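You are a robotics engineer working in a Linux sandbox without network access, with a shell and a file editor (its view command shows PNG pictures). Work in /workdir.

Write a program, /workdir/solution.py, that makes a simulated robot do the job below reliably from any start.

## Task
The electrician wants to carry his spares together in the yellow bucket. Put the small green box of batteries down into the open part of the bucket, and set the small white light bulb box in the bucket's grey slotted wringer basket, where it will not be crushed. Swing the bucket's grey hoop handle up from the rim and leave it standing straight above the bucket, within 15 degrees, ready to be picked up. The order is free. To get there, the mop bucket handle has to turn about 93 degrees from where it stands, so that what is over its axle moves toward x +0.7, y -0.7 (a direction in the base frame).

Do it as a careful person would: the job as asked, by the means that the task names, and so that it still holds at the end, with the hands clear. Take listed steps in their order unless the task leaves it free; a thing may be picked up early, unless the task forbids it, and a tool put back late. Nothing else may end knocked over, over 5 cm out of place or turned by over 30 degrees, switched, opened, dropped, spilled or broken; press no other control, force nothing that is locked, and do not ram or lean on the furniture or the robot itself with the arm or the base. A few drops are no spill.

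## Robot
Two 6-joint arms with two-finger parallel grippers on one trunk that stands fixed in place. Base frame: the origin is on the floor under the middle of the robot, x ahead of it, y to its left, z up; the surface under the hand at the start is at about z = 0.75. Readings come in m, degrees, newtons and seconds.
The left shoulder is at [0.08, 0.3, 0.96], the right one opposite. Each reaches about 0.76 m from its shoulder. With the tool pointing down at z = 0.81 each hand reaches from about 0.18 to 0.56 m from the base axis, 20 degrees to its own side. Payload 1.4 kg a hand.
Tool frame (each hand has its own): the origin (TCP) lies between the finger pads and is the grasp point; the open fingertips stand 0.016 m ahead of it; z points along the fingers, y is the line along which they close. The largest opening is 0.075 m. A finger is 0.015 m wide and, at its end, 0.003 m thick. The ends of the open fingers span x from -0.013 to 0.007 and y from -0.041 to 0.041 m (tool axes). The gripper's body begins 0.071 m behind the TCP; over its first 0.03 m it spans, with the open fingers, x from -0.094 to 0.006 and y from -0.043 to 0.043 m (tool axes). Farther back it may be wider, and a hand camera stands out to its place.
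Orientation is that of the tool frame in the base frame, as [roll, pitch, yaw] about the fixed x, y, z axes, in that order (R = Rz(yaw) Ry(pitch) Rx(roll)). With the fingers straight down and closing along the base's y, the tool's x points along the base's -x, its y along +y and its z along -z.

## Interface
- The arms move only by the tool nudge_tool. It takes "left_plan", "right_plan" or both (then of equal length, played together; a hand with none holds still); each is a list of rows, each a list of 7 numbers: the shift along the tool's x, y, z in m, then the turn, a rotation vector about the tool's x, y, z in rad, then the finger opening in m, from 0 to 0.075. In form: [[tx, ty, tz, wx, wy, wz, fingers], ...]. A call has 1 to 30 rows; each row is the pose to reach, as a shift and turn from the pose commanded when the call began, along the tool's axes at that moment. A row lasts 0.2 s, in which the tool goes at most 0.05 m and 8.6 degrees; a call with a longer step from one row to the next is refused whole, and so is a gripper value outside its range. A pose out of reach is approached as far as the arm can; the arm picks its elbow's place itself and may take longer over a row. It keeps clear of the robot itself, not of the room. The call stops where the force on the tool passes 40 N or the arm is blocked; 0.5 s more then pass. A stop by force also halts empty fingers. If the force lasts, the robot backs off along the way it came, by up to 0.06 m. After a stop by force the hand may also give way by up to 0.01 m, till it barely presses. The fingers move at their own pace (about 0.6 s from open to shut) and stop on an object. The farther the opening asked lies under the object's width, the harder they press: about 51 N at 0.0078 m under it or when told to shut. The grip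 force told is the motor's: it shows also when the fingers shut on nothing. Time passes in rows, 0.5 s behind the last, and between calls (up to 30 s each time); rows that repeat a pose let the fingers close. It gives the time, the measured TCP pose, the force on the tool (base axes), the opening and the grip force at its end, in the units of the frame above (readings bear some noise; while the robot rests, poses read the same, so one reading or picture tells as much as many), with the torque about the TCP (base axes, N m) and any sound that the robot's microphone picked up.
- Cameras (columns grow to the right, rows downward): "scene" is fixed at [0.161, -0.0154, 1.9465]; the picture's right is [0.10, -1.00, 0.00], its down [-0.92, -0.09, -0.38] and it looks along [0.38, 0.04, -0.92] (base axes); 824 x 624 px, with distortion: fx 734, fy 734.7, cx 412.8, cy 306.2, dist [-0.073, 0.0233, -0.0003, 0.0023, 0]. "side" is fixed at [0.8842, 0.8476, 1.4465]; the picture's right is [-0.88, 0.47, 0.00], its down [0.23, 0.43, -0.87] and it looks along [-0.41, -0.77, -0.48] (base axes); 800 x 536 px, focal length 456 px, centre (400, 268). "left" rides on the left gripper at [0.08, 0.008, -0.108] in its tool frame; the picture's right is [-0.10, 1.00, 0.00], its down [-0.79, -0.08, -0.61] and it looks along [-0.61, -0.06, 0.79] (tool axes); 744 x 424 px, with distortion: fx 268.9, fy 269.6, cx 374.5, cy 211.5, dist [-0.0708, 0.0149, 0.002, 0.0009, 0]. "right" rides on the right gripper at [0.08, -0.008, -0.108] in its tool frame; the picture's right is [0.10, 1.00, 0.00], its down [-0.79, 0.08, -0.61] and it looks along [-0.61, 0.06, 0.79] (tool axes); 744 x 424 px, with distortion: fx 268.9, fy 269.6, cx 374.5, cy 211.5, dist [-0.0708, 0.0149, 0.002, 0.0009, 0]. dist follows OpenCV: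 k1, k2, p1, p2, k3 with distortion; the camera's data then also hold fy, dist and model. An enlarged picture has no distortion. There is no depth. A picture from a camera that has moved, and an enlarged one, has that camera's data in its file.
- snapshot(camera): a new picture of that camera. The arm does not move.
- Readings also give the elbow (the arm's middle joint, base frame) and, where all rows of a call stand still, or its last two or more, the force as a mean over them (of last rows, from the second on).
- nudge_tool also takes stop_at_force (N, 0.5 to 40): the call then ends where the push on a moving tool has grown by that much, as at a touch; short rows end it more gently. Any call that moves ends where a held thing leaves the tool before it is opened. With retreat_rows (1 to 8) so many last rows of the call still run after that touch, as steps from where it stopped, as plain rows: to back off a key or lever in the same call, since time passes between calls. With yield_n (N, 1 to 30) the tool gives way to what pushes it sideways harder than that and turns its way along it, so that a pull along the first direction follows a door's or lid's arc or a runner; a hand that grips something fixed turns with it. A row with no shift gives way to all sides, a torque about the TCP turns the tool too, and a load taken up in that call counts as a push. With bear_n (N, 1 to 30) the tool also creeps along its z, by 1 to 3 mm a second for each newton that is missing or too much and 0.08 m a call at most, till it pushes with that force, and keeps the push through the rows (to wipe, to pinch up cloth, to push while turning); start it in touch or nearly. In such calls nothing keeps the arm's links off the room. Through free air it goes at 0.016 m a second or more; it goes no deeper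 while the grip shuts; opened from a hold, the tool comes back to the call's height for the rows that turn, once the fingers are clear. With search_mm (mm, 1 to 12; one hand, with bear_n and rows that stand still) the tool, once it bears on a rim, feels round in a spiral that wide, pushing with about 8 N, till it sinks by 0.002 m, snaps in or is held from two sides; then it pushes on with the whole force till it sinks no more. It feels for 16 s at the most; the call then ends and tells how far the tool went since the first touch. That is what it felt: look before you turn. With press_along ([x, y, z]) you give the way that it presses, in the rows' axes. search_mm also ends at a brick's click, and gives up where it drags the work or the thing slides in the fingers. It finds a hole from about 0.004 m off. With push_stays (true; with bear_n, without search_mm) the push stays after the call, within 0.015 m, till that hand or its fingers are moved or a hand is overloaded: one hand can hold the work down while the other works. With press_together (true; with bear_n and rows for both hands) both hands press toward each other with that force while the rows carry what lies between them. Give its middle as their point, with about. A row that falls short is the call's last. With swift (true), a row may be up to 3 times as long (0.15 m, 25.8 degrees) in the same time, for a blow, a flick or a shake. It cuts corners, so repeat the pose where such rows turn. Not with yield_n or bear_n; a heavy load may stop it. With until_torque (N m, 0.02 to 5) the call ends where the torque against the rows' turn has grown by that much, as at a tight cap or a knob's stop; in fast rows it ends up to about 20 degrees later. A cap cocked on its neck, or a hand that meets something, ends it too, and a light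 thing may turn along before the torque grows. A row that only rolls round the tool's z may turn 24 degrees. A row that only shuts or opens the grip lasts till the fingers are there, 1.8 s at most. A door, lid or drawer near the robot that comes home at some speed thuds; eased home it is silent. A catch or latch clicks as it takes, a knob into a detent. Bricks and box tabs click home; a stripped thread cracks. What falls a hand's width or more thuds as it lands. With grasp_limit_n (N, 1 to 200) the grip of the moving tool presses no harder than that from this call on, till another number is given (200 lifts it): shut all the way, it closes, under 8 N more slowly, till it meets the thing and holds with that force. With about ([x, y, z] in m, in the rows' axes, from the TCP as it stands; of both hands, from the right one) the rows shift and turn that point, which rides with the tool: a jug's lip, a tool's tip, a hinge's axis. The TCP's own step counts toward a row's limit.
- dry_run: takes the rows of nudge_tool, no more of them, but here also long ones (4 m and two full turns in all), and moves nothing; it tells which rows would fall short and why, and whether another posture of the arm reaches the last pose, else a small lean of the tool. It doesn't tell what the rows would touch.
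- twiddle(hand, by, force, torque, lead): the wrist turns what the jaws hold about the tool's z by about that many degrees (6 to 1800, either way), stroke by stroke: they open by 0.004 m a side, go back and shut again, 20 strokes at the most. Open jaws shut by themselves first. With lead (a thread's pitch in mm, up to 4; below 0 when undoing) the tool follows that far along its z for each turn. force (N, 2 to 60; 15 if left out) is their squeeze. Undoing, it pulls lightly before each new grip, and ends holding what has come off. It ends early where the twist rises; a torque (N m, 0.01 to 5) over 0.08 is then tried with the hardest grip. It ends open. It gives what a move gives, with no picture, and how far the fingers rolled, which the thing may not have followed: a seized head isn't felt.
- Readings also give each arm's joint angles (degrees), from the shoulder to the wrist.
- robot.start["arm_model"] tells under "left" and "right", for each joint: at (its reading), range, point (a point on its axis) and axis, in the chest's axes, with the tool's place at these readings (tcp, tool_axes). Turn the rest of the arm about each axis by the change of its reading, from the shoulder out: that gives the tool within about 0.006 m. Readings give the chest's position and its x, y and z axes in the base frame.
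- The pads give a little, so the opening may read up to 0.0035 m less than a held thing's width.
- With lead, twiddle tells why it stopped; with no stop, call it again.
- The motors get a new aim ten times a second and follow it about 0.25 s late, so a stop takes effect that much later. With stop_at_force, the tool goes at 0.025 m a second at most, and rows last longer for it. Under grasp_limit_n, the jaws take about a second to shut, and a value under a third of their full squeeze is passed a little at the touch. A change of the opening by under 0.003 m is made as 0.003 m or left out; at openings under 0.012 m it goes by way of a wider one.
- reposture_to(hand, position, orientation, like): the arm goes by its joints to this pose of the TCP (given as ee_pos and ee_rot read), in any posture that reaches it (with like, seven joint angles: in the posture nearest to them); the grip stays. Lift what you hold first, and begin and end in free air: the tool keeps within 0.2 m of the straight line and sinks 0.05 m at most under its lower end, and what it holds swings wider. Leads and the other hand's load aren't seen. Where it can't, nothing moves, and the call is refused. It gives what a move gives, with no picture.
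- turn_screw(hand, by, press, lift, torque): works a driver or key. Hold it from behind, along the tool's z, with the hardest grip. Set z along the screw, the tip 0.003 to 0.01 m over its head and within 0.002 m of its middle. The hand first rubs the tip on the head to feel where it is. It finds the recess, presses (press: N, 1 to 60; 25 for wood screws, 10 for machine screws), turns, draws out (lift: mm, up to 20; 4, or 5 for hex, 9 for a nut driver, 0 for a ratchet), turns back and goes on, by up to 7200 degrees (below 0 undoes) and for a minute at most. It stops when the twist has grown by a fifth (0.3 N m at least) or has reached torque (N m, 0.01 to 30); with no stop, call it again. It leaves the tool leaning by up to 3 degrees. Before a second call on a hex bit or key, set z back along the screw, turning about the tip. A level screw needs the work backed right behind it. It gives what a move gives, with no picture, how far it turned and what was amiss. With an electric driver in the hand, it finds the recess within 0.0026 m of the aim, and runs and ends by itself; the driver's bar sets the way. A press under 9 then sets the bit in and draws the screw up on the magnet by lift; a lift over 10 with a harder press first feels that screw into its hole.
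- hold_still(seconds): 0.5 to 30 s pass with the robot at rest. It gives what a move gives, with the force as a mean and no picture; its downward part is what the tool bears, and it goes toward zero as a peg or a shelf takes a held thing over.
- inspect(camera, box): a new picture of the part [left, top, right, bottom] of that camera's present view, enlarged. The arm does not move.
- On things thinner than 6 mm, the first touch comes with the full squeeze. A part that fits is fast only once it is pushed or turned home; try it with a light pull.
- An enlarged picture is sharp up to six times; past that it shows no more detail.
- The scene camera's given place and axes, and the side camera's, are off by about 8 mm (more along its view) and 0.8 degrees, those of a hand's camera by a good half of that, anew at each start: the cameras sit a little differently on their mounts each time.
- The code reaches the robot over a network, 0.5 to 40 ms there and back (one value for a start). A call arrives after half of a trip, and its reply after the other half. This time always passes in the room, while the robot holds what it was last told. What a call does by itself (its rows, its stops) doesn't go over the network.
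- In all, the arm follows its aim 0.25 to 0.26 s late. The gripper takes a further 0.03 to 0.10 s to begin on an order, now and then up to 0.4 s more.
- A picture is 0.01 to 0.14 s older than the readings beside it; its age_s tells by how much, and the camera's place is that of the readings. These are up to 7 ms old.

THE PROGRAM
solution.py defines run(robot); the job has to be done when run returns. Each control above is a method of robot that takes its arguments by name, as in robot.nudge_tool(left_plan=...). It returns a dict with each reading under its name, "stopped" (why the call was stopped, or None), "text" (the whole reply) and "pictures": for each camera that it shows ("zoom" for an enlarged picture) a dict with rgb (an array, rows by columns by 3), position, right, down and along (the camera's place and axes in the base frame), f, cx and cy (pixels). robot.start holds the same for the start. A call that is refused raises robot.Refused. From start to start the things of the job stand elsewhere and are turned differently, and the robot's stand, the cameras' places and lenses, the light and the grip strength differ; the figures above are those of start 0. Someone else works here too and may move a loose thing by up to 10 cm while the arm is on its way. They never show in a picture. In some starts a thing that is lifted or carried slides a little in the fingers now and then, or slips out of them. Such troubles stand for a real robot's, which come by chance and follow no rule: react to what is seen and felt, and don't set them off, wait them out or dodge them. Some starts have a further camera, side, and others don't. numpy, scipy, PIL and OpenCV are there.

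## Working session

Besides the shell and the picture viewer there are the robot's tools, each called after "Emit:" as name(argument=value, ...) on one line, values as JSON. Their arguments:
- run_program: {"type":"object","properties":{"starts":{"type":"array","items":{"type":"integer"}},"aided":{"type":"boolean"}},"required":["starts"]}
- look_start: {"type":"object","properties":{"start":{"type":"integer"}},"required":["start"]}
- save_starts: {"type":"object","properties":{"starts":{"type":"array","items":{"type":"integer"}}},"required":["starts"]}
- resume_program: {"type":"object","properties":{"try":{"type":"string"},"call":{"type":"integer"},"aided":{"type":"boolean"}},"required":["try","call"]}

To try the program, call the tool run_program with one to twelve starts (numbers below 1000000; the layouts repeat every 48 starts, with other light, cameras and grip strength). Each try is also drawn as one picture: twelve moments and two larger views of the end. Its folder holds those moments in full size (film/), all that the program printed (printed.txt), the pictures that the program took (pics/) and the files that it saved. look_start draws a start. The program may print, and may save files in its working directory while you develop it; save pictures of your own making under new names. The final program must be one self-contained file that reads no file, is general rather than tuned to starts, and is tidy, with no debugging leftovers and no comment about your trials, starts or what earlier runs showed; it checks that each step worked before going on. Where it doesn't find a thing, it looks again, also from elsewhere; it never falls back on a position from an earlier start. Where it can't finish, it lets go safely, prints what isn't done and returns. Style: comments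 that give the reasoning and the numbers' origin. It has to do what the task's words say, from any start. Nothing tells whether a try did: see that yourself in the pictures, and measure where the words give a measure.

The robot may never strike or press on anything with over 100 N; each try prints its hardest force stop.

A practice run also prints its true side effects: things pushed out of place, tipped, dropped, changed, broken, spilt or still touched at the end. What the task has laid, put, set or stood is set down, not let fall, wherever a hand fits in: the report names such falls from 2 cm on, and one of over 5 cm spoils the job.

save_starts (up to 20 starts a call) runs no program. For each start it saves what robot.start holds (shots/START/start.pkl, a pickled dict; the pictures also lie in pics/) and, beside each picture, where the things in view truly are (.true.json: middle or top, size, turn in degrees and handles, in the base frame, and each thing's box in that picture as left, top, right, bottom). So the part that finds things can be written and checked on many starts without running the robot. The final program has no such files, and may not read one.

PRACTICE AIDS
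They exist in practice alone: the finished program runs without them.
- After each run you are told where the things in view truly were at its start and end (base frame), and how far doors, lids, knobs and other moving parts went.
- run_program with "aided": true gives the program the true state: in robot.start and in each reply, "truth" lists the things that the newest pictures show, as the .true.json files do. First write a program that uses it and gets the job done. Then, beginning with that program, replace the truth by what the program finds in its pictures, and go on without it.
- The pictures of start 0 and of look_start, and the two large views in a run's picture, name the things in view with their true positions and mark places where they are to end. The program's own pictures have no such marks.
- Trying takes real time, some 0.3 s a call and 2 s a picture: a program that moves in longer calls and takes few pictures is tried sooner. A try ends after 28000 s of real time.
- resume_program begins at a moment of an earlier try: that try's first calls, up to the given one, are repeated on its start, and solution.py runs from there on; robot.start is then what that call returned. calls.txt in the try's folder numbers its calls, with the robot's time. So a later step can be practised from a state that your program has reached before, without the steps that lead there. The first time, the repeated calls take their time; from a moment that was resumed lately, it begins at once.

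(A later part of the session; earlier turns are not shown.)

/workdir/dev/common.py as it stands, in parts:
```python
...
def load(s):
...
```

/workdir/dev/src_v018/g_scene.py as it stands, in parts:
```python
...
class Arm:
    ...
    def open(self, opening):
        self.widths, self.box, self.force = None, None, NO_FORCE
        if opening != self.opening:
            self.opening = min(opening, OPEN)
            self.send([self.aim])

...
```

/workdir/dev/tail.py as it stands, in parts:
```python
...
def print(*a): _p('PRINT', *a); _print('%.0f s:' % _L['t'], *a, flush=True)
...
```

View /workdir/runs/018_start82/film.png

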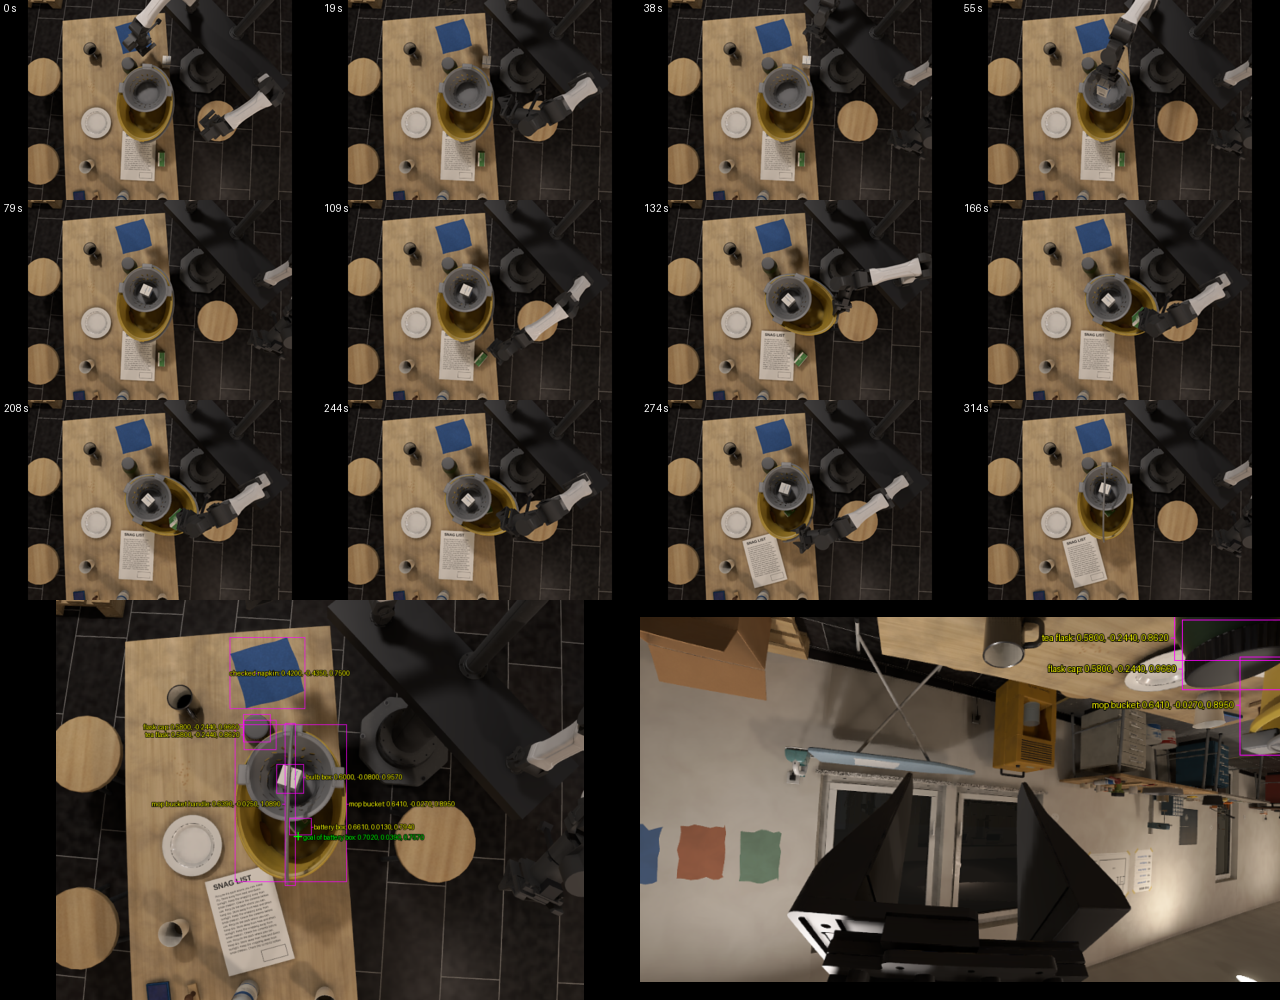

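```bash
cd /workdir/runs; awk '/swing_back/,/raise_hoop/' 018_start82/trace.txt | cut -c1-230; ls 018_start82 018_start82/film; cat 018_start82/printed.txt | head -30
```

```text
 244.3 #118  swing_back 
 244.3 #118   swing [  0.5974   0.0358 112.2379] -> [ 0.6405 -0.0224 45.8382]
 245.1 #119    open 0.055
 248.2 #120    follow l err [-1.4  0.2 -1.5] 0.7deg sag [-2.  1.  5.] q [ 38.  25.  68.  74. 157.  76.] F [5.5, -7.2, 3.6] w 0.0551 f [0.  0.  0.1]
 248.2 #121    measure_bucket True 0.71 [  0.594    0.0373 111.8174] true ([0.594, 0.036], 113.0, 0, 93.0) L [ 0.1  0.9 -0.5  3.6  2.3  2.2] R [ 0.9 -0.   0.   2.6  2.4  0.2]
 250.6 #122    follow l err [ 1.1  0.5 -0.8] 0.3deg sag [-2.  1.  3.] q [ 36.  22.  77.  62. 157.  69.] F [3.0, -5.2, 1.9] w 0.0551 f [0.  0.  0.2]
 252.7 #123    follow l err [ 0.4  0.3 -0.5] 0.3deg sag [-1.  1.  4.] q [ 33.  21.  87.  45. 155.  61.] F [2.7, -4.2, 1.1] w 0.0551 f [0.  0.  0.2]
 253.8 #124    grip (200, 0.007, 0.022) True w 0.0135
 253.8 #124    drag [0.1729 0.0408 1.0142] yaw 114.0 up [-0.93  0.   -0.37]
 261.6 #126     follow l err [ 5.1 12.4 -0.1] 5.4deg sag [ -3. -11.  -8.] q [12. 56. 41. 15. 85.  2.] F [-9.7, 2.0, -3.2] w 0.0132 f [0.  0.  0.2]
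 261.6 #127     measure_bucket True 0.80 [ 0.6902 -0.0312 61.9964] true ([0.694, -0.028], 62.0, 0, 93.0) L [ 0.1  0.9 -0.5  3.6  2.3  2.2] R [ 0.9 -0.1  0.   2.6  2.4  0.2]
 265.3 #128     follow l err [ 6.9 11.4 -0.1] 6.1deg sag [ -5. -10.  -8.] q [11. 57. 38. 18. 77. -1.] F [-10.5, 2.3, -2.8] w 0.0132 f [0.  0.  0.2]
 265.3 #129     measure_bucket True 0.75 [ 0.6667 -0.0299 55.6661] true ([0.672, -0.028], 56.0, 0, 93.0) L [ 0.1  0.9 -0.5  3.6  2.2  2.2] R [ 0.9 -0.1  0.   2.6  2.4  0.2]
 268.8 #130     follow l err [ 4.9  8.5 -0.1] 6.2deg sag [ -5. -12.  -8.] q [10. 58. 36. 20. 69. -4.] F [-0.9, 1.2, 0.6] w 0.0132 f [0.  0.  0.2]
 271.1 #132    relax l err [0.3 0.8 0.2] 1.0deg sag [-0. -1. -0.] q [10. 58. 35. 20. 69. -1.] F [6.7, -0.1, 1.8] w 0.0125 f [0.  0.  0.2]
 272.5 #133    open 0.055
 274.3 #134    follow l err [-1.5 -0.6  1.7] 0.2deg sag [-1.  3. 11.] q [ 9. 52. 34. 27. 68. -2.] F [-10.7, 0.7, -5.1] w 0.0548 f [0. 0. 0.]
 274.3 #135    measure_bucket True 0.74 [ 0.6349 -0.0276 47.5633] true ([0.641, -0.027], 47.0, 0, 93.0) L [ 0.1  0.9 -0.5  3.6  2.2  2.2] R [ 0.9 -0.1  0.   2.6  2.4  0.2]
 274.3 #135 attempt turning the bucket back True cpu 46
 274.3 #135 attempt raising the hoop
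 274.3 #135  raise_hoop 
018_start82:
calls.txt
film
film.png
log.pkl
pics
printed.txt
solution.py
trace.txt

018_start82/film:
00_0s.png
01_19s.png
02_38s.png
03_55s.png
04_79s.png
05_109s.png
06_132s.png
07_166s.png
08_208s.png
09_244s.png
10_274s.png
11_314s.png
185 s: Trouble with putting the battery box in the bucket: the hand is held up 0.061 m over the floor.
314 s: Done: both boxes are in the bucket and its hoop stands upright.
314 s: real time 1857 s, cpu 50 s
```

```bash
cd /workdir/runs; for s in 55 76 58 81 86 66 70 89 51 74 82; do echo "== $s"; grep -E " swing \[|measure_bucket" 018_start$s/trace.txt | awk '/ swing \[/{p=1} p' | grep -A5 " swing \[" | sed -E 's/ L \[.*//' | cut -c1-170; done
```

```text
== 55
 135.3 #66    swing [ 0.6144  0.0074 44.2722] -> [  0.5685   0.0296 112.0021]
 142.8 #69     measure_bucket True 0.83 [ 0.6137  0.0068 44.114 ] true ([0.613, 0.012], 45.0, 0, 93.0)
 156.0 #75      measure_bucket True 0.79 [  0.5819   0.0064 117.0524] true ([0.581, 0.014], 117.0, 0, 93.0)
 159.2 #77      measure_bucket True 0.81 [  0.573    0.029  113.1091] true ([0.571, 0.038], 113.0, 0, 93.0)
 164.4 #81     measure_bucket True 0.77 [  0.5734   0.0315 112.9504] true ([0.57, 0.04], 113.0, 0, 93.0)
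 189.7 #92     measure_bucket True 0.80 [  0.569    0.0347 113.2922] true ([0.57, 0.04], 113.0, 0, 93.0)
--
 225.4 #107   swing [  0.569    0.0339 112.9626] -> [ 0.6144  0.0074 44.2722]
 229.3 #110    measure_bucket True 0.86 [  0.5707   0.0344 113.1931] true ([0.57, 0.04], 113.0, 0, 93.0)
 243.0 #116     measure_bucket True 0.83 [ 0.659   0.0005 57.9712] true ([0.659, 0.007], 58.0, 0, 93.0)
 246.6 #118     measure_bucket True 0.81 [ 0.6331 -0.0034 50.4505] true ([0.633, 0.004], 50.0, 0, 93.0)
 257.3 #125    measure_bucket True 0.83 [ 0.6124  0.0054 42.8164] true ([0.613, 0.012], 43.0, 0, 93.0)
 264.2 #128     measure_bucket True 0.89 [ 0.6135  0.0057 42.767 ] true ([0.613, 0.012], 43.0, 0, 93.0)
== 76
 142.7 #72    swing [ 0.5785 -0.0324 43.9218] -> [  0.5398  -0.0175 106.5099]
 150.1 #75     measure_bucket True 0.86 [ 0.5789 -0.0343 43.7902] true ([0.577, -0.024], 45.0, 0, 93.0)
 162.4 #81      measure_bucket True 0.90 [  0.5377  -0.0416 105.1307] true ([0.534, -0.035], 106.0, 0, 93.0)
 165.5 #83      measure_bucket True 0.91 [  0.5422  -0.0192 106.9399] true ([0.537, -0.012], 108.0, 0, 93.0)
 170.7 #87     measure_bucket True 0.89 [  0.5415  -0.0178 107.0442] true ([0.537, -0.012], 108.0, 0, 93.0)
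 194.8 #98     measure_bucket True 0.84 [  0.538   -0.0205 107.2804] true ([0.537, -0.012], 108.0, 0, 93.0)
--
 234.8 #116   swing [  0.5392  -0.0206 107.2211] -> [ 0.5785 -0.0324 43.9218]
 238.5 #119    measure_bucket True 0.84 [  0.5409  -0.0209 107.5317] true ([0.537, -0.012], 108.0, 0, 93.0)
 251.4 #125     measure_bucket True 0.94 [ 0.5998 -0.0367 51.039 ] true ([0.597, -0.025], 51.0, 0, 93.0)
 254.8 #127     measure_bucket True 0.94 [ 0.5789 -0.0369 44.4296] true ([0.577, -0.026], 45.0, 0, 93.0)
 261.1 #132    measure_bucket True 0.94 [ 0.5812 -0.0334 42.8374] true ([0.579, -0.022], 43.0, 0, 93.0)
 267.6 #135     measure_bucket True 0.89 [ 0.5836 -0.0348 42.954 ] true ([0.579, -0.022], 43.0, 0, 93.0)
== 58
 144.2 #64    swing [ 0.5839 -0.0255 44.5841] -> [  0.5446  -0.0102 107.3794]
 151.8 #67     measure_bucket True 0.83 [ 0.5839 -0.0267 44.4714] true ([0.577, -0.024], 45.0, 0, 93.0)
 165.8 #74      measure_bucket True 0.90 [  0.5406  -0.0368 106.1626] true ([0.533, -0.034], 106.0, 0, 93.0)
 168.8 #76      measure_bucket True 0.87 [  0.5439  -0.0163 106.8488] true ([0.536, -0.014], 107.0, 0, 93.0)
 173.7 #80     measure_bucket True 0.85 [  0.5431  -0.0165 106.9752] true ([0.536, -0.014], 107.0, 0, 93.0)
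 197.8 #91     measure_bucket True 0.80 [  0.541   -0.0165 107.2454] true ([0.536, -0.014], 107.0, 0, 93.0)
--
 234.7 #107   swing [  0.5414  -0.017  107.0827] -> [ 0.5839 -0.0255 44.5841]
 239.3 #110    measure_bucket True 0.84 [  0.5428  -0.0167 107.1824] true ([0.536, -0.015], 107.0, 0, 93.0)
 252.1 #116     measure_bucket True 0.93 [ 0.6072 -0.0285 52.4371] true ([0.601, -0.023], 52.0, 0, 93.0)
 255.7 #118     measure_bucket True 0.94 [ 0.5857 -0.032  45.3109] true ([0.581, -0.026], 45.0, 0, 93.0)
 262.8 #124    measure_bucket True 0.93 [ 0.5879 -0.0285 43.8798] true ([0.582, -0.022], 43.0, 0, 93.0)
 269.5 #127     measure_bucket True 0.87 [ 0.589  -0.0271 43.9934] true ([0.582, -0.022], 43.0, 0, 93.0)
== 81
  94.5 #48    swing [ 0.6603 -0.0147 45.9879] -> [  0.5991   0.0381 114.0898]
 101.2 #51     measure_bucket True 0.66 [ 0.6591 -0.0156 46.0595] true ([0.648, -0.024], 45.0, 0, 93.0)
 114.5 #57      measure_bucket True 0.88 [  0.6136   0.0119 116.9683] true ([0.61, 0.008], 117.0, 0, 93.0)
 118.0 #59      measure_bucket True 0.89 [  0.5994   0.0389 114.0391] true ([0.596, 0.034], 114.0, 0, 93.0)
 123.0 #63     measure_bucket True 0.86 [  0.6008   0.0383 114.1269] true ([0.596, 0.033], 114.0, 0, 93.0)
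 148.3 #74     measure_bucket True 0.87 [  0.5993   0.0389 115.3277] true ([0.596, 0.033], 114.0, 0, 93.0)
--
 185.8 #90    swing [  0.5999   0.0385 115.3056] -> [ 0.6603 -0.0147 45.9879]
 190.0 #93     measure_bucket True 0.64 [  0.5997   0.0385 115.4452] true ([0.596, 0.033], 114.0, 0, 93.0)
 204.0 #99      measure_bucket True 0.86 [ 0.6859 -0.0333 54.9518] true ([0.68, -0.035], 54.0, 0, 93.0)
 207.4 #101     measure_bucket True 0.81 [ 0.6606 -0.0221 47.8663] true ([0.656, -0.024], 47.0, 0, 93.0)
 213.3 #106    measure_bucket True 0.86 [ 0.6622 -0.0243 47.9618] true ([0.656, -0.024], 47.0, 0, 93.0)
 220.2 #109     measure_bucket True 0.87 [ 0.6626 -0.02   48.2028] true ([0.656, -0.024], 47.0, 0, 93.0)
== 86
 136.4 #67    swing [ 0.5909 -0.0235 44.7538] -> [  0.5494  -0.0033 108.2121]
 143.6 #70     measure_bucket True 0.85 [ 0.5909 -0.0257 44.5769] true ([0.577, -0.024], 45.0, 0, 93.0)
 153.9 #78     measure_bucket True 0.92 [ 0.5903 -0.0272 45.4633] true ([0.577, -0.025], 45.0, 0, 93.0)
 156.3 #80     measure_bucket True 0.83 [ 0.5903 -0.027  45.4173] true ([0.577, -0.025], 45.0, 0, 93.0)
 168.8 #86      measure_bucket True 0.86 [  0.5469  -0.0282 106.4604] true ([0.533, -0.028], 106.0, 0, 93.0)
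 171.8 #88      measure_bucket True 0.85 [  0.5505  -0.0047 108.1134] true ([0.536, -0.005], 108.0, 0, 93.0)
--
 239.9 #120   swing [  0.549   -0.0074 108.9872] -> [ 0.5909 -0.0235 44.7538]
 243.6 #123    measure_bucket True 0.84 [  0.5499  -0.007  109.1626] true ([0.536, -0.006], 108.0, 0, 93.0)
 256.9 #129     measure_bucket True 0.90 [ 0.6108 -0.0317 50.8493] true ([0.597, -0.027], 50.0, 0, 93.0)
 260.1 #131     measure_bucket True 0.88 [ 0.5949 -0.0292 46.4521] true ([0.582, -0.026], 46.0, 0, 93.0)
 266.0 #136    measure_bucket True 0.91 [ 0.5965 -0.0241 44.109 ] true ([0.584, -0.019], 43.0, 0, 93.0)
 272.6 #139     measure_bucket True 0.87 [ 0.5988 -0.0228 44.1114] true ([0.584, -0.019], 43.0, 0, 93.0)
== 66
  83.5 #43    swing [ 0.6446 -0.0269 45.1204] -> [  0.5852   0.0272 112.5518]
  90.1 #46     measure_bucket True 0.76 [ 0.6436 -0.0274 45.3015] true ([0.648, -0.024], 45.0, 0, 93.0)
 103.4 #52      measure_bucket True 0.91 [  0.6048   0.0121 116.5739] true ([0.608, 0.011], 117.0, 0, 93.0)
 106.5 #54      measure_bucket True 0.89 [  0.5901   0.0349 114.0626] true ([0.593, 0.035], 115.0, 0, 93.0)
 111.1 #58     measure_bucket True 0.86 [  0.5911   0.0362 113.6476] true ([0.592, 0.036], 114.0, 0, 93.0)
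 136.2 #69     measure_bucket True 0.85 [  0.5878   0.0334 113.9873] true ([0.592, 0.036], 114.0, 0, 93.0)
--
 204.1 #100   swing [  0.5883   0.0313 113.919 ] -> [ 0.6446 -0.0269 45.1204]
 208.2 #103    measure_bucket True 0.62 [  0.588    0.0308 114.5177] true ([0.592, 0.036], 114.0, 0, 93.0)
 222.2 #109     measure_bucket True 0.94 [ 0.68   -0.0293 54.363 ] true ([0.682, -0.024], 54.0, 0, 93.0)
 225.7 #111     measure_bucket True 0.90 [ 0.6544 -0.0356 47.0058] true ([0.658, -0.031], 47.0, 0, 93.0)
 232.5 #116    measure_bucket True 0.92 [ 0.6425 -0.0327 44.6027] true ([0.645, -0.027], 44.0, 0, 93.0)
 239.3 #119     measure_bucket True 0.88 [ 0.6424 -0.0318 44.6328] true ([0.645, -0.027], 44.0, 0, 93.0)
== 70
  94.8 #42    swing [ 0.5467 -0.0529 46.5642] -> [  0.5131  -0.0437 102.817 ]
 100.3 #45     measure_bucket True 0.85 [ 0.5449 -0.0526 46.5591] true ([0.542, -0.059], 45.0, 0, 93.0)
 111.3 #53     measure_bucket True 0.79 [ 0.5386 -0.0545 45.7194] true ([0.542, -0.06], 45.0, 0, 93.0)
 113.6 #55     measure_bucket True 0.87 [ 0.5424 -0.0518 45.749 ] true ([0.542, -0.06], 45.0, 0, 93.0)
 124.8 #60      measure_bucket True 0.78 [  0.5102  -0.0735 101.4499] true ([0.511, -0.075], 101.0, 0, 93.0)
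 127.9 #62      measure_bucket True 0.78 [  0.5132  -0.0549 102.4177] true ([0.513, -0.057], 102.0, 0, 93.0)
--
 203.0 #96    swing [  0.5131  -0.0378 102.7878] -> [ 0.5467 -0.0529 46.5642]
 206.8 #99     measure_bucket True 0.89 [  0.5137  -0.0373 102.8195] true ([0.514, -0.044], 102.0, 0, 93.0)
 218.2 #104     measure_bucket True 0.78 [ 0.5682 -0.0561 53.7384] true ([0.571, -0.06], 53.0, 0, 93.0)
 221.7 #106     measure_bucket True 0.74 [ 0.5507 -0.059  47.4473] true ([0.553, -0.062], 47.0, 0, 93.0)
 227.5 #111    measure_bucket True 0.72 [ 0.5512 -0.0591 47.3623] true ([0.553, -0.062], 47.0, 0, 93.0)
 234.5 #114     measure_bucket True 0.83 [ 0.5514 -0.0567 47.6956] true ([0.553, -0.062], 47.0, 0, 93.0)
== 89
  95.0 #42    swing [ 0.5475 -0.0581 45.123 ] -> [  0.5134  -0.0482 102.4796]
 100.4 #45     measure_bucket True 0.81 [ 0.5476 -0.0601 44.7879] true ([0.542, -0.059], 45.0, 0, 93.0)
 109.7 #52     measure_bucket True 0.86 [ 0.5462 -0.0618 44.6614] true ([0.542, -0.06], 45.0, 0, 93.0)
 112.0 #54     measure_bucket True 0.84 [ 0.5465 -0.0606 44.5346] true ([0.542, -0.06], 45.0, 0, 93.0)
 121.0 #61     measure_bucket True 0.88 [ 0.5456 -0.0621 44.6072] true ([0.541, -0.061], 45.0, 0, 93.0)
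 123.4 #63     measure_bucket True 0.82 [ 0.5467 -0.0604 44.5622] true ([0.541, -0.061], 45.0, 0, 93.0)
--
 208.6 #102   swing [  0.5095  -0.0567 102.3039] -> [ 0.5475 -0.0581 45.123 ]
 212.0 #105    measure_bucket True 0.77 [  0.5095  -0.0563 102.2293] true ([0.506, -0.057], 102.0, 0, 93.0)
 223.5 #110     measure_bucket True 0.90 [ 0.5692 -0.0622 51.0759] true ([0.565, -0.06], 52.0, 0, 93.0)
 226.7 #112     measure_bucket True 0.90 [ 0.5507 -0.0622 46.6398] true ([0.548, -0.06], 47.0, 0, 93.0)
 233.1 #117    measure_bucket True 0.94 [ 0.5526 -0.062  46.7226] true ([0.548, -0.06], 47.0, 0, 93.0)
 240.0 #120     measure_bucket True 0.90 [ 0.5541 -0.0631 46.8787] true ([0.548, -0.06], 47.0, 0, 93.0)
== 51
 115.7 #58    swing [ 0.6118  0.0135 45.5982] -> [  0.5684   0.0302 112.0436]
 123.4 #61     measure_bucket True 0.82 [ 0.6105  0.0135 45.5901] true ([0.613, 0.012], 45.0, 0, 93.0)
 140.6 #70      measure_bucket True 0.84 [  0.5792   0.0083 113.8209] true ([0.581, 0.006], 113.0, 0, 93.0)
 143.6 #72      measure_bucket True 0.86 [  0.5741   0.0319 113.0914] true ([0.575, 0.028], 113.0, 0, 93.0)
 148.8 #76     measure_bucket True 0.87 [  0.5749   0.0323 113.1771] true ([0.575, 0.028], 113.0, 0, 93.0)
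 170.8 #87     measure_bucket True 0.82 [  0.57     0.0313 113.4528] true ([0.575, 0.028], 113.0, 0, 93.0)
--
 205.9 #103   swing [  0.5715   0.0316 113.3032] -> [ 0.6118  0.0135 45.5982]
 209.4 #106    measure_bucket True 0.85 [  0.5729   0.0317 113.5023] true ([0.575, 0.028], 113.0, 0, 93.0)
 222.7 #112     measure_bucket True 0.84 [ 0.6482  0.0103 56.3684] true ([0.651, 0.01], 56.0, 0, 93.0)
 226.3 #114     measure_bucket True 0.81 [ 0.6205  0.0052 48.4362] true ([0.624, 0.005], 48.0, 0, 93.0)
 236.3 #121    measure_bucket True 0.76 [ 0.61    0.0107 44.7135] true ([0.614, 0.011], 45.0, 0, 93.0)
 243.1 #124     measure_bucket True 0.88 [ 0.6101  0.0119 44.7766] true ([0.614, 0.011], 45.0, 0, 93.0)
== 74
 119.0 #56    swing [ 0.542  -0.0649 43.749 ] -> [  0.5078  -0.0542 101.6555]
 127.3 #59     measure_bucket True 0.84 [ 0.5429 -0.0676 43.4491] true ([0.542, -0.059], 45.0, 0, 93.0)
 136.8 #66     measure_bucket True 0.93 [ 0.5446 -0.0675 44.501 ] true ([0.542, -0.06], 45.0, 0, 93.0)
 139.1 #68     measure_bucket True 0.86 [ 0.5445 -0.0671 44.1635] true ([0.542, -0.06], 45.0, 0, 93.0)
 148.5 #75     measure_bucket True 0.92 [ 0.5447 -0.0666 44.3178] true ([0.542, -0.059], 45.0, 0, 93.0)
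 150.8 #77     measure_bucket True 0.86 [ 0.5446 -0.0669 44.1551] true ([0.542, -0.059], 45.0, 0, 93.0)
--
 175.7 #91    swing [ 0.5446 -0.0663 44.1318] -> [  0.5105  -0.0558 101.6968]
 181.1 #94     measure_bucket True 0.83 [ 0.5434 -0.0694 43.7764] true ([0.542, -0.06], 45.0, 0, 93.0)
 192.6 #99      measure_bucket True 0.90 [ 0.5077 -0.0772 99.7779] true ([0.504, -0.074], 101.0, 0, 93.0)
 195.7 #101     measure_bucket True 0.92 [  0.5117  -0.0628 101.6602] true ([0.508, -0.059], 103.0, 0, 93.0)
 200.9 #105    measure_bucket True 0.92 [  0.5109  -0.0618 101.6077] true ([0.507, -0.059], 103.0, 0, 93.0)
 224.1 #116    measure_bucket True 0.81 [  0.5076  -0.064  102.1378] true ([0.507, -0.059], 103.0, 0, 93.0)
--
 260.4 #132   swing [  0.5076  -0.0654 101.9603] -> [ 0.542  -0.0649 43.749 ]
 264.4 #135    measure_bucket True 0.88 [  0.5093  -0.0651 102.0438] true ([0.507, -0.059], 103.0, 0, 93.0)
 276.0 #140     measure_bucket True 0.94 [ 0.5602 -0.0716 49.2278] true ([0.559, -0.063], 50.0, 0, 93.0)
 279.3 #142     measure_bucket True 0.92 [ 0.5509 -0.0681 45.8551] true ([0.549, -0.06], 46.0, 0, 93.0)
 285.6 #147    measure_bucket True 0.92 [ 0.5534 -0.0627 44.2215] true ([0.551, -0.054], 45.0, 0, 93.0)
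 292.6 #150     measure_bucket True 0.89 [ 0.5557 -0.0641 44.3554] true ([0.551, -0.054], 45.0, 0, 93.0)
== 82
 105.6 #55    swing [ 0.6405 -0.0224 45.8382] -> [  0.5811   0.0313 112.7225]
 112.6 #58     measure_bucket True 0.84 [ 0.6384 -0.0211 46.5435] true ([0.648, -0.024], 45.0, 0, 93.0)
 128.8 #66      measure_bucket True 0.76 [  0.6134   0.0132 119.4186] true ([0.616, 0.015], 119.0, 0, 93.0)
 132.4 #68      measure_bucket True 0.82 [  0.5899   0.0333 112.9409] true ([0.594, 0.036], 113.0, 0, 93.0)
 137.0 #72     measure_bucket True 0.81 [  0.5924   0.0344 112.7025] true ([0.594, 0.036], 113.0, 0, 93.0)
 162.3 #83     measure_bucket True 0.81 [  0.5843   0.0377 113.0029] true ([0.594, 0.036], 113.0, 0, 93.0)
--
 244.3 #118   swing [  0.5974   0.0358 112.2379] -> [ 0.6405 -0.0224 45.8382]
 248.2 #121    measure_bucket True 0.71 [  0.594    0.0373 111.8174] true ([0.594, 0.036], 113.0, 0, 93.0)
 261.6 #127     measure_bucket True 0.80 [ 0.6902 -0.0312 61.9964] true ([0.694, -0.028], 62.0, 0, 93.0)
 265.3 #129     measure_bucket True 0.75 [ 0.6667 -0.0299 55.6661] true ([0.672, -0.028], 56.0, 0, 93.0)
 274.3 #135    measure_bucket True 0.74 [ 0.6349 -0.0276 47.5633] true ([0.641, -0.027], 47.0, 0, 93.0)
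 280.9 #138     measure_bucket True 0.87 [ 0.6311 -0.0241 47.3844] true ([0.641, -0.027], 47.0, 0, 93.0)
```

```bash
cd /workdir/runs; python - <<'E'
import pickle,numpy as np
for s in (55,76,58,81,86,66,70,89,51,74,82):
    L=pickle.load(open(f'018_start{s}/log.pkl','rb'))
    tr={}
    for e in L:
        for x in e['reply'].get('truth') or []:
            if x['name'] in('snag list','tea flask') : tr.setdefault(x['name'],[]).append(x)
    out=[]
    for n,v in tr.items():
        a,b=v[0],v[-1]; k='centre' if 'centre' in a else 'top'
        out.append('%s %s d=%s yaw %s->%s'%(n,a.get('size'),((np.array(b[k])-a[k])*1e3).round()[:2],a.get('yaw'),b.get('yaw')))
    print(s,out)
E
```

```text
55 ['tea flask [0.084, 0.082, 0.225] d=[0. 0.] yaw 53.0->53.0']
76 ['tea flask [0.084, 0.082, 0.225] d=[0. 0.] yaw 53.0->53.0']
58 ['tea flask [0.084, 0.082, 0.225] d=[0. 0.] yaw 53.0->53.0']
81 ['tea flask [0.084, 0.082, 0.225] d=[0. 0.] yaw 53.0->53.0']
86 ['tea flask [0.084, 0.082, 0.225] d=[0. 0.] yaw 53.0->53.0']
66 ['tea flask [0.084, 0.082, 0.225] d=[0. 0.] yaw 53.0->53.0']
70 ['tea flask [0.084, 0.082, 0.225] d=[0. 0.] yaw 53.0->53.0']
89 ['tea flask [0.084, 0.082, 0.225] d=[0. 0.] yaw 53.0->53.0']
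51 ['tea flask [0.084, 0.082, 0.225] d=[0. 0.] yaw 53.0->53.0']
74 ['tea flask [0.084, 0.082, 0.225] d=[0. 0.] yaw 53.0->53.0']
82 ['tea flask [0.084, 0.082, 0.225] d=[0. 0.] yaw 53.0->53.0']
```

```bash
cd /workdir/runs; awk '/ swing \[/{c++} c==1' 018_start74/trace.txt | sed -E 's/ L \[.*//' | cut -c1-200 | head -42; echo; for s in 89 70 86; do echo == $s; awk '/ swing \[/{c++} c==1' 018_start$s/trace.txt | sed -E 's/ L \[.*//' | cut -c1-200 | head -13; done
```

```text
 119.0 #56    swing [ 0.542  -0.0649 43.749 ] -> [  0.5078  -0.0542 101.6555]
 123.1 #57     open 0.055
 127.3 #58     follow l err [ 0.2 -0.4 -1.5] 0.4deg sag [ 1. -1. -9.] q [17. 36. 53. 32. 79. -7.] F [-0.4, -0.8, 1.3] w 0.0540 f [0.  0.  0.1]
 127.3 #59     measure_bucket True 0.84 [ 0.5429 -0.0676 43.4491] true ([0.542, -0.059], 45.0, 0, 93.0)
 129.6 #60     follow l err [-0.2 -0.7 -0.9] 0.3deg sag [ 2. -4. -3.] q [18. 40. 50. 32. 78. -7.] F [-8.0, 1.7, -1.8] w 0.0540 f [0.  0.  0.2]
 131.5 #61     follow l err [ 1.6 -0.5 -1.3] 0.2deg sag [-1. -1. -9.] q [18. 45. 52. 25. 79. -7.] F [0.0, 0.5, 3.0] w 0.0540 f [0.  0.  0.3]
 134.1 #63     grip (200, 0.007, 0.022) False w 0.0311
 134.1 #63     relax l err [2.9 2.5 7.2] 1.2deg sag [-3. -2. -7.] q [18. 45. 52. 24. 79. -7.] F [2.5, -0.1, 2.5] w 0.0311 f [0.  0.  0.3]
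 135.1 #64     open 0.055
 136.8 #65     follow l err [ 0.2 -0.5 -1. ] 0.3deg sag [-2.  3. 12.] q [18. 41. 47. 33. 79. -8.] F [6.6, -2.7, 1.3] w 0.0550 f [0. 0. 0.]
 136.8 #66     measure_bucket True 0.93 [ 0.5446 -0.0675 44.501 ] true ([0.542, -0.06], 45.0, 0, 93.0)
 136.8 #66     open 0.055
 139.1 #67     follow l err [1.7 0.8 0.3] 0.5deg sag [-2.  3.  6.] q [18. 37. 52. 32. 79. -7.] F [10.9, -3.3, 3.3] w 0.0550 f [ 0.  0. -0.]
 139.1 #68     measure_bucket True 0.86 [ 0.5445 -0.0671 44.1635] true ([0.542, -0.06], 45.0, 0, 93.0)
 141.3 #69     follow l err [-0.4 -0.5 -2.6] 0.5deg sag [ 2. -4. -2.] q [18. 40. 51. 31. 79. -7.] F [-6.0, 1.8, -2.4] w 0.0550 f [0.  0.  0.2]
 143.2 #70     follow l err [-0.4  1.4 -3.3] 0.4deg sag [ 1. -3. -7.] q [18. 44. 54. 24. 79. -7.] F [-3.3, 2.8, 0.8] w 0.0550 f [0.  0.  0.4]
 145.8 #72     grip (200, 0.007, 0.022) False w 0.0307
 145.8 #72     relax l err [-0.2  3.1  7. ] 0.8deg sag [ 0. -3. -7.] q [18. 44. 54. 23. 80. -7.] F [2.1, -0.5, 3.0] w 0.0307 f [0.  0.  0.4]
 146.8 #73     open 0.055
 148.5 #74     follow l err [ 0.3  0.1 -0.1] 0.2deg sag [-2.  2. 11.] q [18. 40. 48. 33. 79. -7.] F [1.2, -0.9, -1.7] w 0.0546 f [0. 0. 0.]
 148.5 #75     measure_bucket True 0.92 [ 0.5447 -0.0666 44.3178] true ([0.542, -0.059], 45.0, 0, 93.0)
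 148.5 #75     open 0.055
 150.8 #76     follow l err [ 1.2 -1.  -0.1] 0.1deg sag [-4.  3.  4.] q [18. 37. 51. 33. 79. -7.] F [6.1, -2.8, 1.4] w 0.0546 f [0. 0. 0.]
 150.8 #77     measure_bucket True 0.86 [ 0.5446 -0.0669 44.1551] true ([0.542, -0.059], 45.0, 0, 93.0)
 153.1 #78     follow l err [ 1.4 -1.7 -0.2] 0.5deg sag [ 0. -2. -6.] q [18. 40. 51. 30. 79. -7.] F [0.4, 0.5, 2.4] w 0.0546 f [0. 0. 0.]
 155.0 #79     follow l err [-0.5  1.8 -8. ] 1.0deg sag [ 1. -4. -4.] q [18. 45. 54. 24. 79. -6.] F [-7.8, 2.9, -1.4] w 0.0546 f [0.  0.  0.6]
 156.4 #80     follow l err [1.7 1.1 7.3] 1.1deg sag [-1. -3.  9.] q [18. 44. 53. 24. 80. -7.] F [8.3, -1.5, 1.5] w 0.0546 f [0.  0.  0.1]
 157.7 #81     follow l err [-1.7  0.2 -5.3] 0.5deg sag [-1. -3. -8.] q [18. 44. 54. 24. 79. -7.] F [3.2, -0.8, 2.8] w 0.0546 f [0.  0.  0.4]
 160.3 #83     grip (200, 0.007, 0.022) False w 0.0315
 160.3 #83     relax l err [1.8 3.9 7.6] 1.2deg sag [-2. -4. -8.] q [18. 44. 54. 24. 79. -7.] F [-4.7, 2.1, -0.6] w 0.0315 f [0.  0.  0.4]
 162.1 #84     open 0.055
 163.8 #85     follow l err [ 0.7  0.9 -0.5] 0.2deg sag [-2.  1. 11.] q [18. 41. 48. 33. 79. -7.] F [8.4, -2.5, 1.6] w 0.0554 f [0. 0. 0.]
 163.8 #86     measure_bucket True 0.92 [ 0.5444 -0.0673 44.2041] true ([0.542, -0.06], 45.0, 0, 93.0)
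 163.8 #86   PRINT Trouble with putting the battery box in the bucket: the bucket does not follow the hand.
 163.8 #86   find_bucket 
 168.4 #87    follow l err [ 1.7 -1.4 -2.5] 0.1deg sag [-6.  2.  1.] q [-25. -10.  91.  49.  90.   0.] F [3.1, 0.8, 2.4] w 0.0554 f [0.  0.  0.2]
 168.4 #88    measure_bucket True 0.92 [ 0.5446 -0.0663 44.1318] true ([0.542, -0.06], 45.0, 0, 93.0)
 168.4 #88   HOOP seen 90.0 true 93.0
 168.4 #88   stow_battery 
 168.4 #88    line_up_battery 
 171.7 #89     open 0.075
 175.7 #90     follow l err [-0.9 -2.1  1.1] 0.6deg sag [ -1.  -1. -10.] q [-2. 36. 88. 11. 90. -0.] F [1.5, 0.0, 2.5] w 0.0750 f [ 0.   0.  -0.1]

== 89
  95.0 #42    swing [ 0.5475 -0.0581 45.123 ] -> [  0.5134  -0.0482 102.4796]
  96.5 #43     open 0.055
 100.4 #44     follow l err [ 0.4 -0.  -1.6] 0.3deg sag [ 1. -2. -9.] q [17. 36. 54. 32. 79. -7.] F [0.1, 0.4, 2.1] w 0.0550 f [0.  0.  0.1]
 100.4 #45     measure_bucket True 0.81 [ 0.5476 -0.0601 44.7879] true ([0.542, -0.059], 45.0, 0, 93.0)
 102.6 #46     follow l err [-0.1 -0.  -2.8] 0.4deg sag [ 2. -5. -1.] q [17. 39. 52. 31. 79. -7.] F [-6.7, 2.5, -1.1] w 0.0550 f [0.  0.  0.3]
 104.5 #47     follow l err [ 0.8  0.6 -2.9] 0.4deg sag [ 0. -3. -7.] q [18. 44. 54. 24. 79. -6.] F [-3.3, 1.4, 1.2] w 0.0550 f [0.  0.  0.5]
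 107.1 #49     grip (200, 0.007, 0.022) False w 0.0308
 107.1 #49     relax l err [1.2 3.6 6.7] 1.0deg sag [-1. -4. -7.] q [18. 44. 54. 23. 80. -7.] F [-3.0, 1.5, 1.1] w 0.0308 f [0.  0.  0.5]
 108.0 #50     open 0.055
 109.7 #51     follow l err [ 0.2  0.8 -1.9] 0.2deg sag [-2.  1. 13.] q [17. 40. 50. 32. 79. -7.] F [-1.0, -0.8, -2.4] w 0.0550 f [0. 0. 0.]
 109.7 #52     measure_bucket True 0.86 [ 0.5462 -0.0618 44.6614] true ([0.542, -0.06], 45.0, 0, 93.0)
 109.7 #52     open 0.055
 112.0 #53     follow l err [-0.9 -2.  -3. ] 0.6deg sag [-4. -0.  7.] q [17. 37. 53. 33. 78. -7.] F [6.6, -3.0, 1.5] w 0.0550 f [0.  0.  0.2]
== 70
  94.8 #42    swing [ 0.5467 -0.0529 46.5642] -> [  0.5131  -0.0437 102.817 ]
  96.2 #43     open 0.055
 100.3 #44     follow l err [-1.2 -0.2 -0. ] 0.5deg sag [  3.  -1. -10.] q [16. 33. 58. 30. 80. -7.] F [-1.0, 1.2, 0.2] w 0.0550 f [0. 0. 0.]
 100.3 #45     measure_bucket True 0.85 [ 0.5449 -0.0526 46.5591] true ([0.542, -0.059], 45.0, 0, 93.0)
 102.6 #46     follow l err [-0.9 -0.9 -0.9] 0.2deg sag [ 3. -4. -3.] q [17. 35. 59. 28. 80. -6.] F [-9.9, 2.0, -3.7] w 0.0550 f [0.  0.  0.1]
 104.6 #47     follow l err [-0.3 -0.3 -0.8] 0.2deg sag [  1.  -2. -10.] q [17. 40. 60. 21. 80. -6.] F [2.4, -0.5, 2.6] w 0.0550 f [0.  0.  0.1]
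 107.5 #49     grip (200, 0.007, 0.022) False w 0.0306
 108.7 #50     relax l err [0.6 0.7 0.6] 1.0deg sag [-1. -1. -1.] q [17. 41. 60. 20. 81. -8.] F [0.0, 0.6, 1.2] w 0.0304 f [0.  0.  0.1]
 109.6 #51     open 0.055
 111.3 #52     follow l err [ 0.5  0.  -3. ] 0.3deg sag [-2.  2. 14.] q [17. 37. 55. 30. 81. -8.] F [-5.3, 1.1, -4.0] w 0.0552 f [0. 0. 0.]
 111.3 #53     measure_bucket True 0.79 [ 0.5386 -0.0545 45.7194] true ([0.542, -0.06], 45.0, 0, 93.0)
 111.3 #53     open 0.055
 113.6 #54     follow l err [ 0.3  1.  -2.3] 0.5deg sag [-4.  1.  6.] q [16. 33. 59. 31. 79. -7.] F [-1.0, 0.7, -1.7] w 0.0552 f [0.  0.  0.2]
== 86
 136.4 #67    swing [ 0.5909 -0.0235 44.7538] -> [  0.5494  -0.0033 108.2121]
 139.7 #68     open 0.055
 143.6 #69     follow l err [-0.4 -0.5 -4.5] 0.8deg sag [ 0. -1. -9.] q [11. 45. 41. 34. 73. -9.] F [0.8, 0.1, 2.4] w 0.0541 f [0.  0.  0.3]
 143.6 #70     measure_bucket True 0.85 [ 0.5909 -0.0257 44.5769] true ([0.577, -0.024], 45.0, 0, 93.0)
 145.6 #71     follow l err [ 1.7  0.1 -0.1] 0.3deg sag [ 2. -2. -4.] q [12. 50. 36. 33. 73. -9.] F [-7.0, 1.8, -1.8] w 0.0541 f [0.  0.  0.3]
 147.6 #72     follow l err [ 0.  -0.8 -2.2] 0.7deg sag [ 1. -1. -8.] q [13. 54. 38. 27. 74. -8.] F [-1.8, 1.4, 0.8] w 0.0541 f [0.  0.  0.5]
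 150.1 #74     grip (200, 0.007, 0.022) False w 0.0314
 151.3 #75     relax l err [0.2 0.5 0.3] 0.1deg sag [-0. -1. -0.] q [12. 55. 37. 28. 75. -8.] F [-7.8, 1.7, -3.2] w 0.0314 f [0.  0.  0.5]
 152.2 #76     open 0.055
 153.9 #77     follow l err [ 1.  -0.7 -0.7] 0.6deg sag [-3.  3. 13.] q [12. 52. 31. 37. 74. -8.] F [1.4, -1.0, -1.2] w 0.0550 f [0. 0. 0.]
 153.9 #78     measure_bucket True 0.92 [ 0.5903 -0.0272 45.4633] true ([0.577, -0.025], 45.0, 0, 93.0)
 153.9 #78     open 0.055
 156.3 #79     follow l err [ 0.5 -0.2 -5.2] 0.9deg sag [-1.  1. 12.] q [12. 44. 43. 33. 74. -8.] F [7.0, -2.7, 1.8] w 0.0550 f [0.  0.  0.4]
```

```bash
cd /workdir/runs; python - <<'E'
import glob,cv2,numpy as np
rows=[]
for s in (55,51,66,81,82,89):
    f=sorted(glob.glob(f'018_start{s}/film/*.png')); a,b=cv2.imread(f[0]),cv2.imread(f[-1])
    h,w=a.shape[:2]
    m=((a.astype(int)+b)//2).astype(np.uint8)
    m=cv2.resize(m[h//6:,:w*2//3],None,fx=420/(w*2//3),fy=420/(w*2//3)); cv2.putText(m,str(s),(5,20),0,0.7,(0,255,255),2); rows.append(m)
cv2.imwrite('/tmp/pads.png',np.vstack([np.hstack(rows[:3]),np.hstack(rows[3:])]))
E
awk '/stow_battery/{c++} c>=1' 018_start59/trace.txt | cut -c1-215 | head -48; grep measure_bucket 018_start59/trace.txt | head -9 | cut -c1-200
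```

```text
  73.3 #38   stow_battery 
  76.4 #39    follow r err [-1.3 -2.1  0.7] 0.8deg sag [-0.  0.  0.] q [-25. -10.  90.  50.  91.   0.] F [3.7, -0.9, 4.1] w 0.0653 f [ 0.  0. -0.]
  76.4 #39    line_up_battery 
  76.4 #39     open 0.075
  76.4 #41     enlarged 24: [(0.67, [0.815, 0.285, 0.78]), (0.47, [0.823, 0.308, 0.78]), (0.43, [0.805, 0.258, 0.78])] true ([0.795, 0.288, 0.78], 76.0, 0)
  82.0 #42     follow l err [-0.9 -4.3 -1.4] 0.7deg sag [-1.  1. -7.] q [ 1. 65. 36. 35. 90.  0.] F [-11.7, -0.1, -0.1] w 0.0749 f [0.  0.  0.1]
  82.0 #43     close_up [0.8169 0.2771 0.7795] yaw 74.3 up [0.01 0.01 1.  ] like 0.66 believed [0.8147 0.2848 0.78  ] like 0.25 true ([0.795, 0.288, 0.78], 76.0, 0)
  82.0 #43     handle battery box
  86.6 #44      follow l err [0.5 0.3 2.5] 0.3deg sag [-3. -1. -7.] q [ 11.  65.  76. -30. 107. -84.] F [2.3, 0.0, 1.9] w 0.0749 f [ 0.   0.  -0.1]
  86.6 #45      close_up [0.8108 0.274  0.78  ] yaw 75.0 up [-0.    0.01  1.  ] like 0.64 believed [0.8169 0.2771 0.7795] like 0.37 true ([0.795, 0.288, 0.78], 76.0, 0)
  90.6 #46      follow l err [-1.5  0.8 -5.4] 0.7deg sag [-3. -2. -7.] q [ 13.  68.  77. -38. 113. -84.] F [-1.1, 0.5, 2.4] w 0.0749 f [0.  0.  0.3]
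  91.9 #47      follow l err [-0.1 -0.8 -0.4] 0.3deg sag [ 4. -4. 15.] q [ 13.  68.  77. -38. 112. -84.] F [-3.3, 1.3, -1.4] w 0.0749 f [0.  0.  0.3]
  91.9 #47      push R 0.751 askew 77 tool [0.7422 0.2051 0.8105] az 10 tilt 75
  93.0 #48       open 0.000
  96.4 #49       follow l err [ -2.8   1.4 -15.6] 2.0deg sag [1. 1. 5.] q [ 16.  97.  27. -15. 115. -83.] F [5.4, -2.9, -2.1] w 0.0000 f [0.  0.  0.6]
 101.7 #50       follow l err [-1.6  4.  -3.4] 1.1deg sag [ 3.  2. 13.] q [  8.  84.  54. -31. 108. -86.] F [3.4, -0.5, -2.2] w 0.0000 f [-0.1  1.2  0. ]
 101.7 #50       open 0.000
 103.6 #51       follow l err [-0.4  0.1 -2.2] 0.4deg sag [ 1. -2. 11.] q [  9.  67.  76. -37. 110. -85.] F [7.8, -1.2, -3.2] w 0.0000 f [0. 0. 0.]
 103.6 #51     handle load 
 105.6 #52     open 0.075
 109.1 #53     follow l err [ 2.7 -0.   2.8] 0.5deg sag [-1.  1. 10.] q [ 2. 66. 32. 36. 90. -0.] F [3.8, 0.6, 0.1] w 0.0749 f [ 0.   0.  -0.2]
 109.1 #54     close_up [0.8289 0.3009 0.7796] yaw 65.9 up [0.01 0.01 1.  ] like 0.61 believed [0.8169 0.2771 0.7795] like 0.24 true ([0.803, 0.31, 0.78], 66.0, 0)
 109.1 #54     handle battery box
 115.4 #55      follow l err [ 2.3 -1.1 17.2] 1.4deg sag [-3. -1. -9.] q [  8.  64.  74. -29. 101. -86.] F [1.1, 0.8, 0.4] w 0.0749 f [ 0.   0.  -0.8]
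 115.4 #56      close_up [0.8192 0.2965 0.7801] yaw 65.5 up [0.01 0.01 1.  ] like 0.59 believed [0.8289 0.3009 0.7796] like 0.25 true ([0.803, 0.31, 0.78], 66.0, 0)
 119.5 #57      follow l err [-2.7 -0.  -6.8] 1.0deg sag [ 0. -1. -5.] q [ 12.  69.  73. -35. 113. -83.] F [-9.9, 2.9, 4.6] w 0.0749 f [ 0.   0.  -0.3]
 120.8 #58      follow l err [-0.9  1.6 -5.5] 0.7deg sag [ 5. -1. 18.] q [ 12.  70.  73. -36. 112. -84.] F [0.1, 0.4, -3.3] w 0.0749 f [0.  0.  0.1]
 122.1 #59      follow l err [ 0.2 -0.5 -0.4] 0.2deg sag [ 4. -2. 16.] q [ 12.  69.  73. -36. 113. -84.] F [0.6, 0.1, -1.2] w 0.0749 f [0.  0.  0.1]
 122.1 #59      push R 0.759 askew 66 tool [0.7425 0.2294 0.8106] az 12 tilt 75
 123.4 #60       open 0.000
 126.6 #61       follow l err [2.2 0.4 3.2] 0.4deg sag [ -4.   2. -14.] q [ 14.  93.  32. -19. 114. -83.] F [5.5, -1.4, -0.7] w 0.0000 f [ 0.   0.  -0.2]
 130.7 #62       follow l err [-0.9  2.6 -1.7] 0.7deg sag [ 3.  4. 12.] q [  7.  87.  46. -26. 109. -85.] F [11.4, -2.6, -6.5] w 0.0000 f [-0.   1.2  0. ]
 130.7 #62       open 0.000
 132.8 #63       follow l err [-0.6 -0.1 -2.5] 0.4deg sag [ 1. -2. 12.] q [  9.  69.  72. -34. 110. -85.] F [6.6, -0.1, -3.4] w 0.0000 f [0. 0. 0.]
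 132.8 #63     handle load 
 134.8 #64     open 0.075
 138.3 #65     follow l err [1.5 0.1 0. ] 0.2deg sag [ 1.  1. 12.] q [-0. 54. 67.  4. 90. -0.] F [8.4, -0.8, -2.8] w 0.0746 f [ 0.  0. -0.]
 138.3 #66     close_up [0.8352 0.3252 0.7804] yaw 52.6 up [ 0.01 -0.    1.  ] like 0.72 believed [0.8289 0.3009 0.7796] like 0.27 true ([0.816, 0.335, 0.78], 54.0, 0)
 138.3 #66     handle battery box
 143.1 #67      follow l err [-0.7  1.5 -3.2] 0.5deg sag [-3. -3. -9.] q [  8.  70.  71. -35. 107. -86.] F [-1.1, 0.4, -0.2] w 0.0746 f [0.  0.  0.2]
 143.1 #68      close_up [0.8342 0.321  0.78  ] yaw 52.8 up [0.01 0.   1.  ] like 0.68 believed [0.8352 0.3252 0.7804] like 0.38 true ([0.816, 0.335, 0.78], 54.0, 0)
 145.6 #69      follow l err [ 0.5  0.2 -0.3] 0.3deg sag [ 4. -4. 14.] q [  8.  68.  69. -26. 106. -84.] F [-1.0, 0.1, -2.3] w 0.0746 f [0.  0.  0.2]
 145.6 #69      push R 0.774 askew 51 tool [0.7478 0.263  0.8151] az 10 tilt 70
 146.9 #70       open 0.000
 149.8 #71       follow l err [ 2.6 -0.6  5.4] 0.8deg sag [ -5.   3. -16.] q [ 10.  88.  37. -15. 108. -83.] F [4.6, -0.9, 1.1] w 0.0000 f [ 0.   0.  -0.4]
 153.6 #72       follow l err [-1.1  5.   1.1] 0.9deg sag [ -2.   2. -11.] q [  4.  90.  34. -13. 104. -85.] F [-5.3, 0.6, 2.0] w 0.0000 f [0.2 1.1 0. ]
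 153.6 #72       open 0.000
 155.9 #73       follow l err [ -7.1  -0.2 -12.4] 1.9deg sag [ 8. -2. 22.] q [  5.  69.  67. -23. 105. -85.] F [-3.5, 0.9, -1.8] w 0.0000 f [0. 0. 0.]
   7.7 #3      measure_bucket True 0.87 [ 0.6232 -0.0505 44.9349] true ([0.613, -0.059], 45.0, 0, 93.0) L [0. 0. 0. 0. 0. 0.] R [0. 0. 0. 0. 0. 0.]
  13.4 #5     measure_bucket True 0.78 [ 0.6316 -0.0579 45.2006] true ([0.613, -0.059], 45.0, 0, 93.0) L [ 0.3 -0.   0.  -3.2  0.3 -1.4] R [-0. -0. -0. -0. -0. -0.]
  15.9 #7     measure_bucket True 0.82 [ 0.6312 -0.058  45.2317] true ([0.613, -0.059], 45.0, 0, 93.0) L [ 0.2 -0.1 -0.1 -3.1  0.2 -1.3] R [-0. -0. -0. -0. -0. -0.]
  19.1 #9     measure_bucket True 0.89 [ 0.6316 -0.0589 44.9393] true ([0.613, -0.059], 45.0, 0, 93.0) L [ 0.  -0.1 -0.1 -3.1 -0.2 -1.4] R [-0. -0. -0. -0. -0. -0.]
  25.6 #12    measure_bucket True 0.85 [ 0.627  -0.0628 44.5082] true ([0.613, -0.059], 45.0, 0, 93.0) L [ 0.4 -0.3  0.  -3.  -0.2 -1.4] R [-0.8  0.2 -0.3 -1.1  0.4  5.4]
  28.7 #14    measure_bucket True 0.77 [ 0.6252 -0.0634 43.9132] true ([0.613, -0.059], 45.0, 0, 93.0) L [ 0.5 -0.3  0.1 -3.  -0.3 -1.5] R [-1.1  0.1 -0.4 -1.  -0.2  5.5]
  53.3 #27     measure_bucket True 0.80 [ 0.6226 -0.0654 44.1011] true ([0.613, -0.059], 45.0, 0, 93.0) L [ 0.7 -0.4  0.1 -2.9 -0.2 -1.4] R [-1.3 -0.  -0.5 -0.5 -0.2  5.2]
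  59.0 #30     measure_bucket True 0.72 [ 0.6225 -0.0652 44.0011] true ([0.613, -0.059], 45.0, 0, 93.0) L [ 0.7 -0.4  0.1 -2.9 -0.2 -1.4] R [-1.4 -0.1 -0.5 -0.3 -0.4  5.3]
  62.2 #32     measure_bucket True 0.61 [ 0.6218 -0.0656 43.9676] true ([0.613, -0.059], 45.0, 0, 93.0) L [ 0.8 -0.4  0.1 -2.9 -0.3 -1.4] R [-1.3 -0.1 -0.5 -0.4 -0.2  5.2]
```

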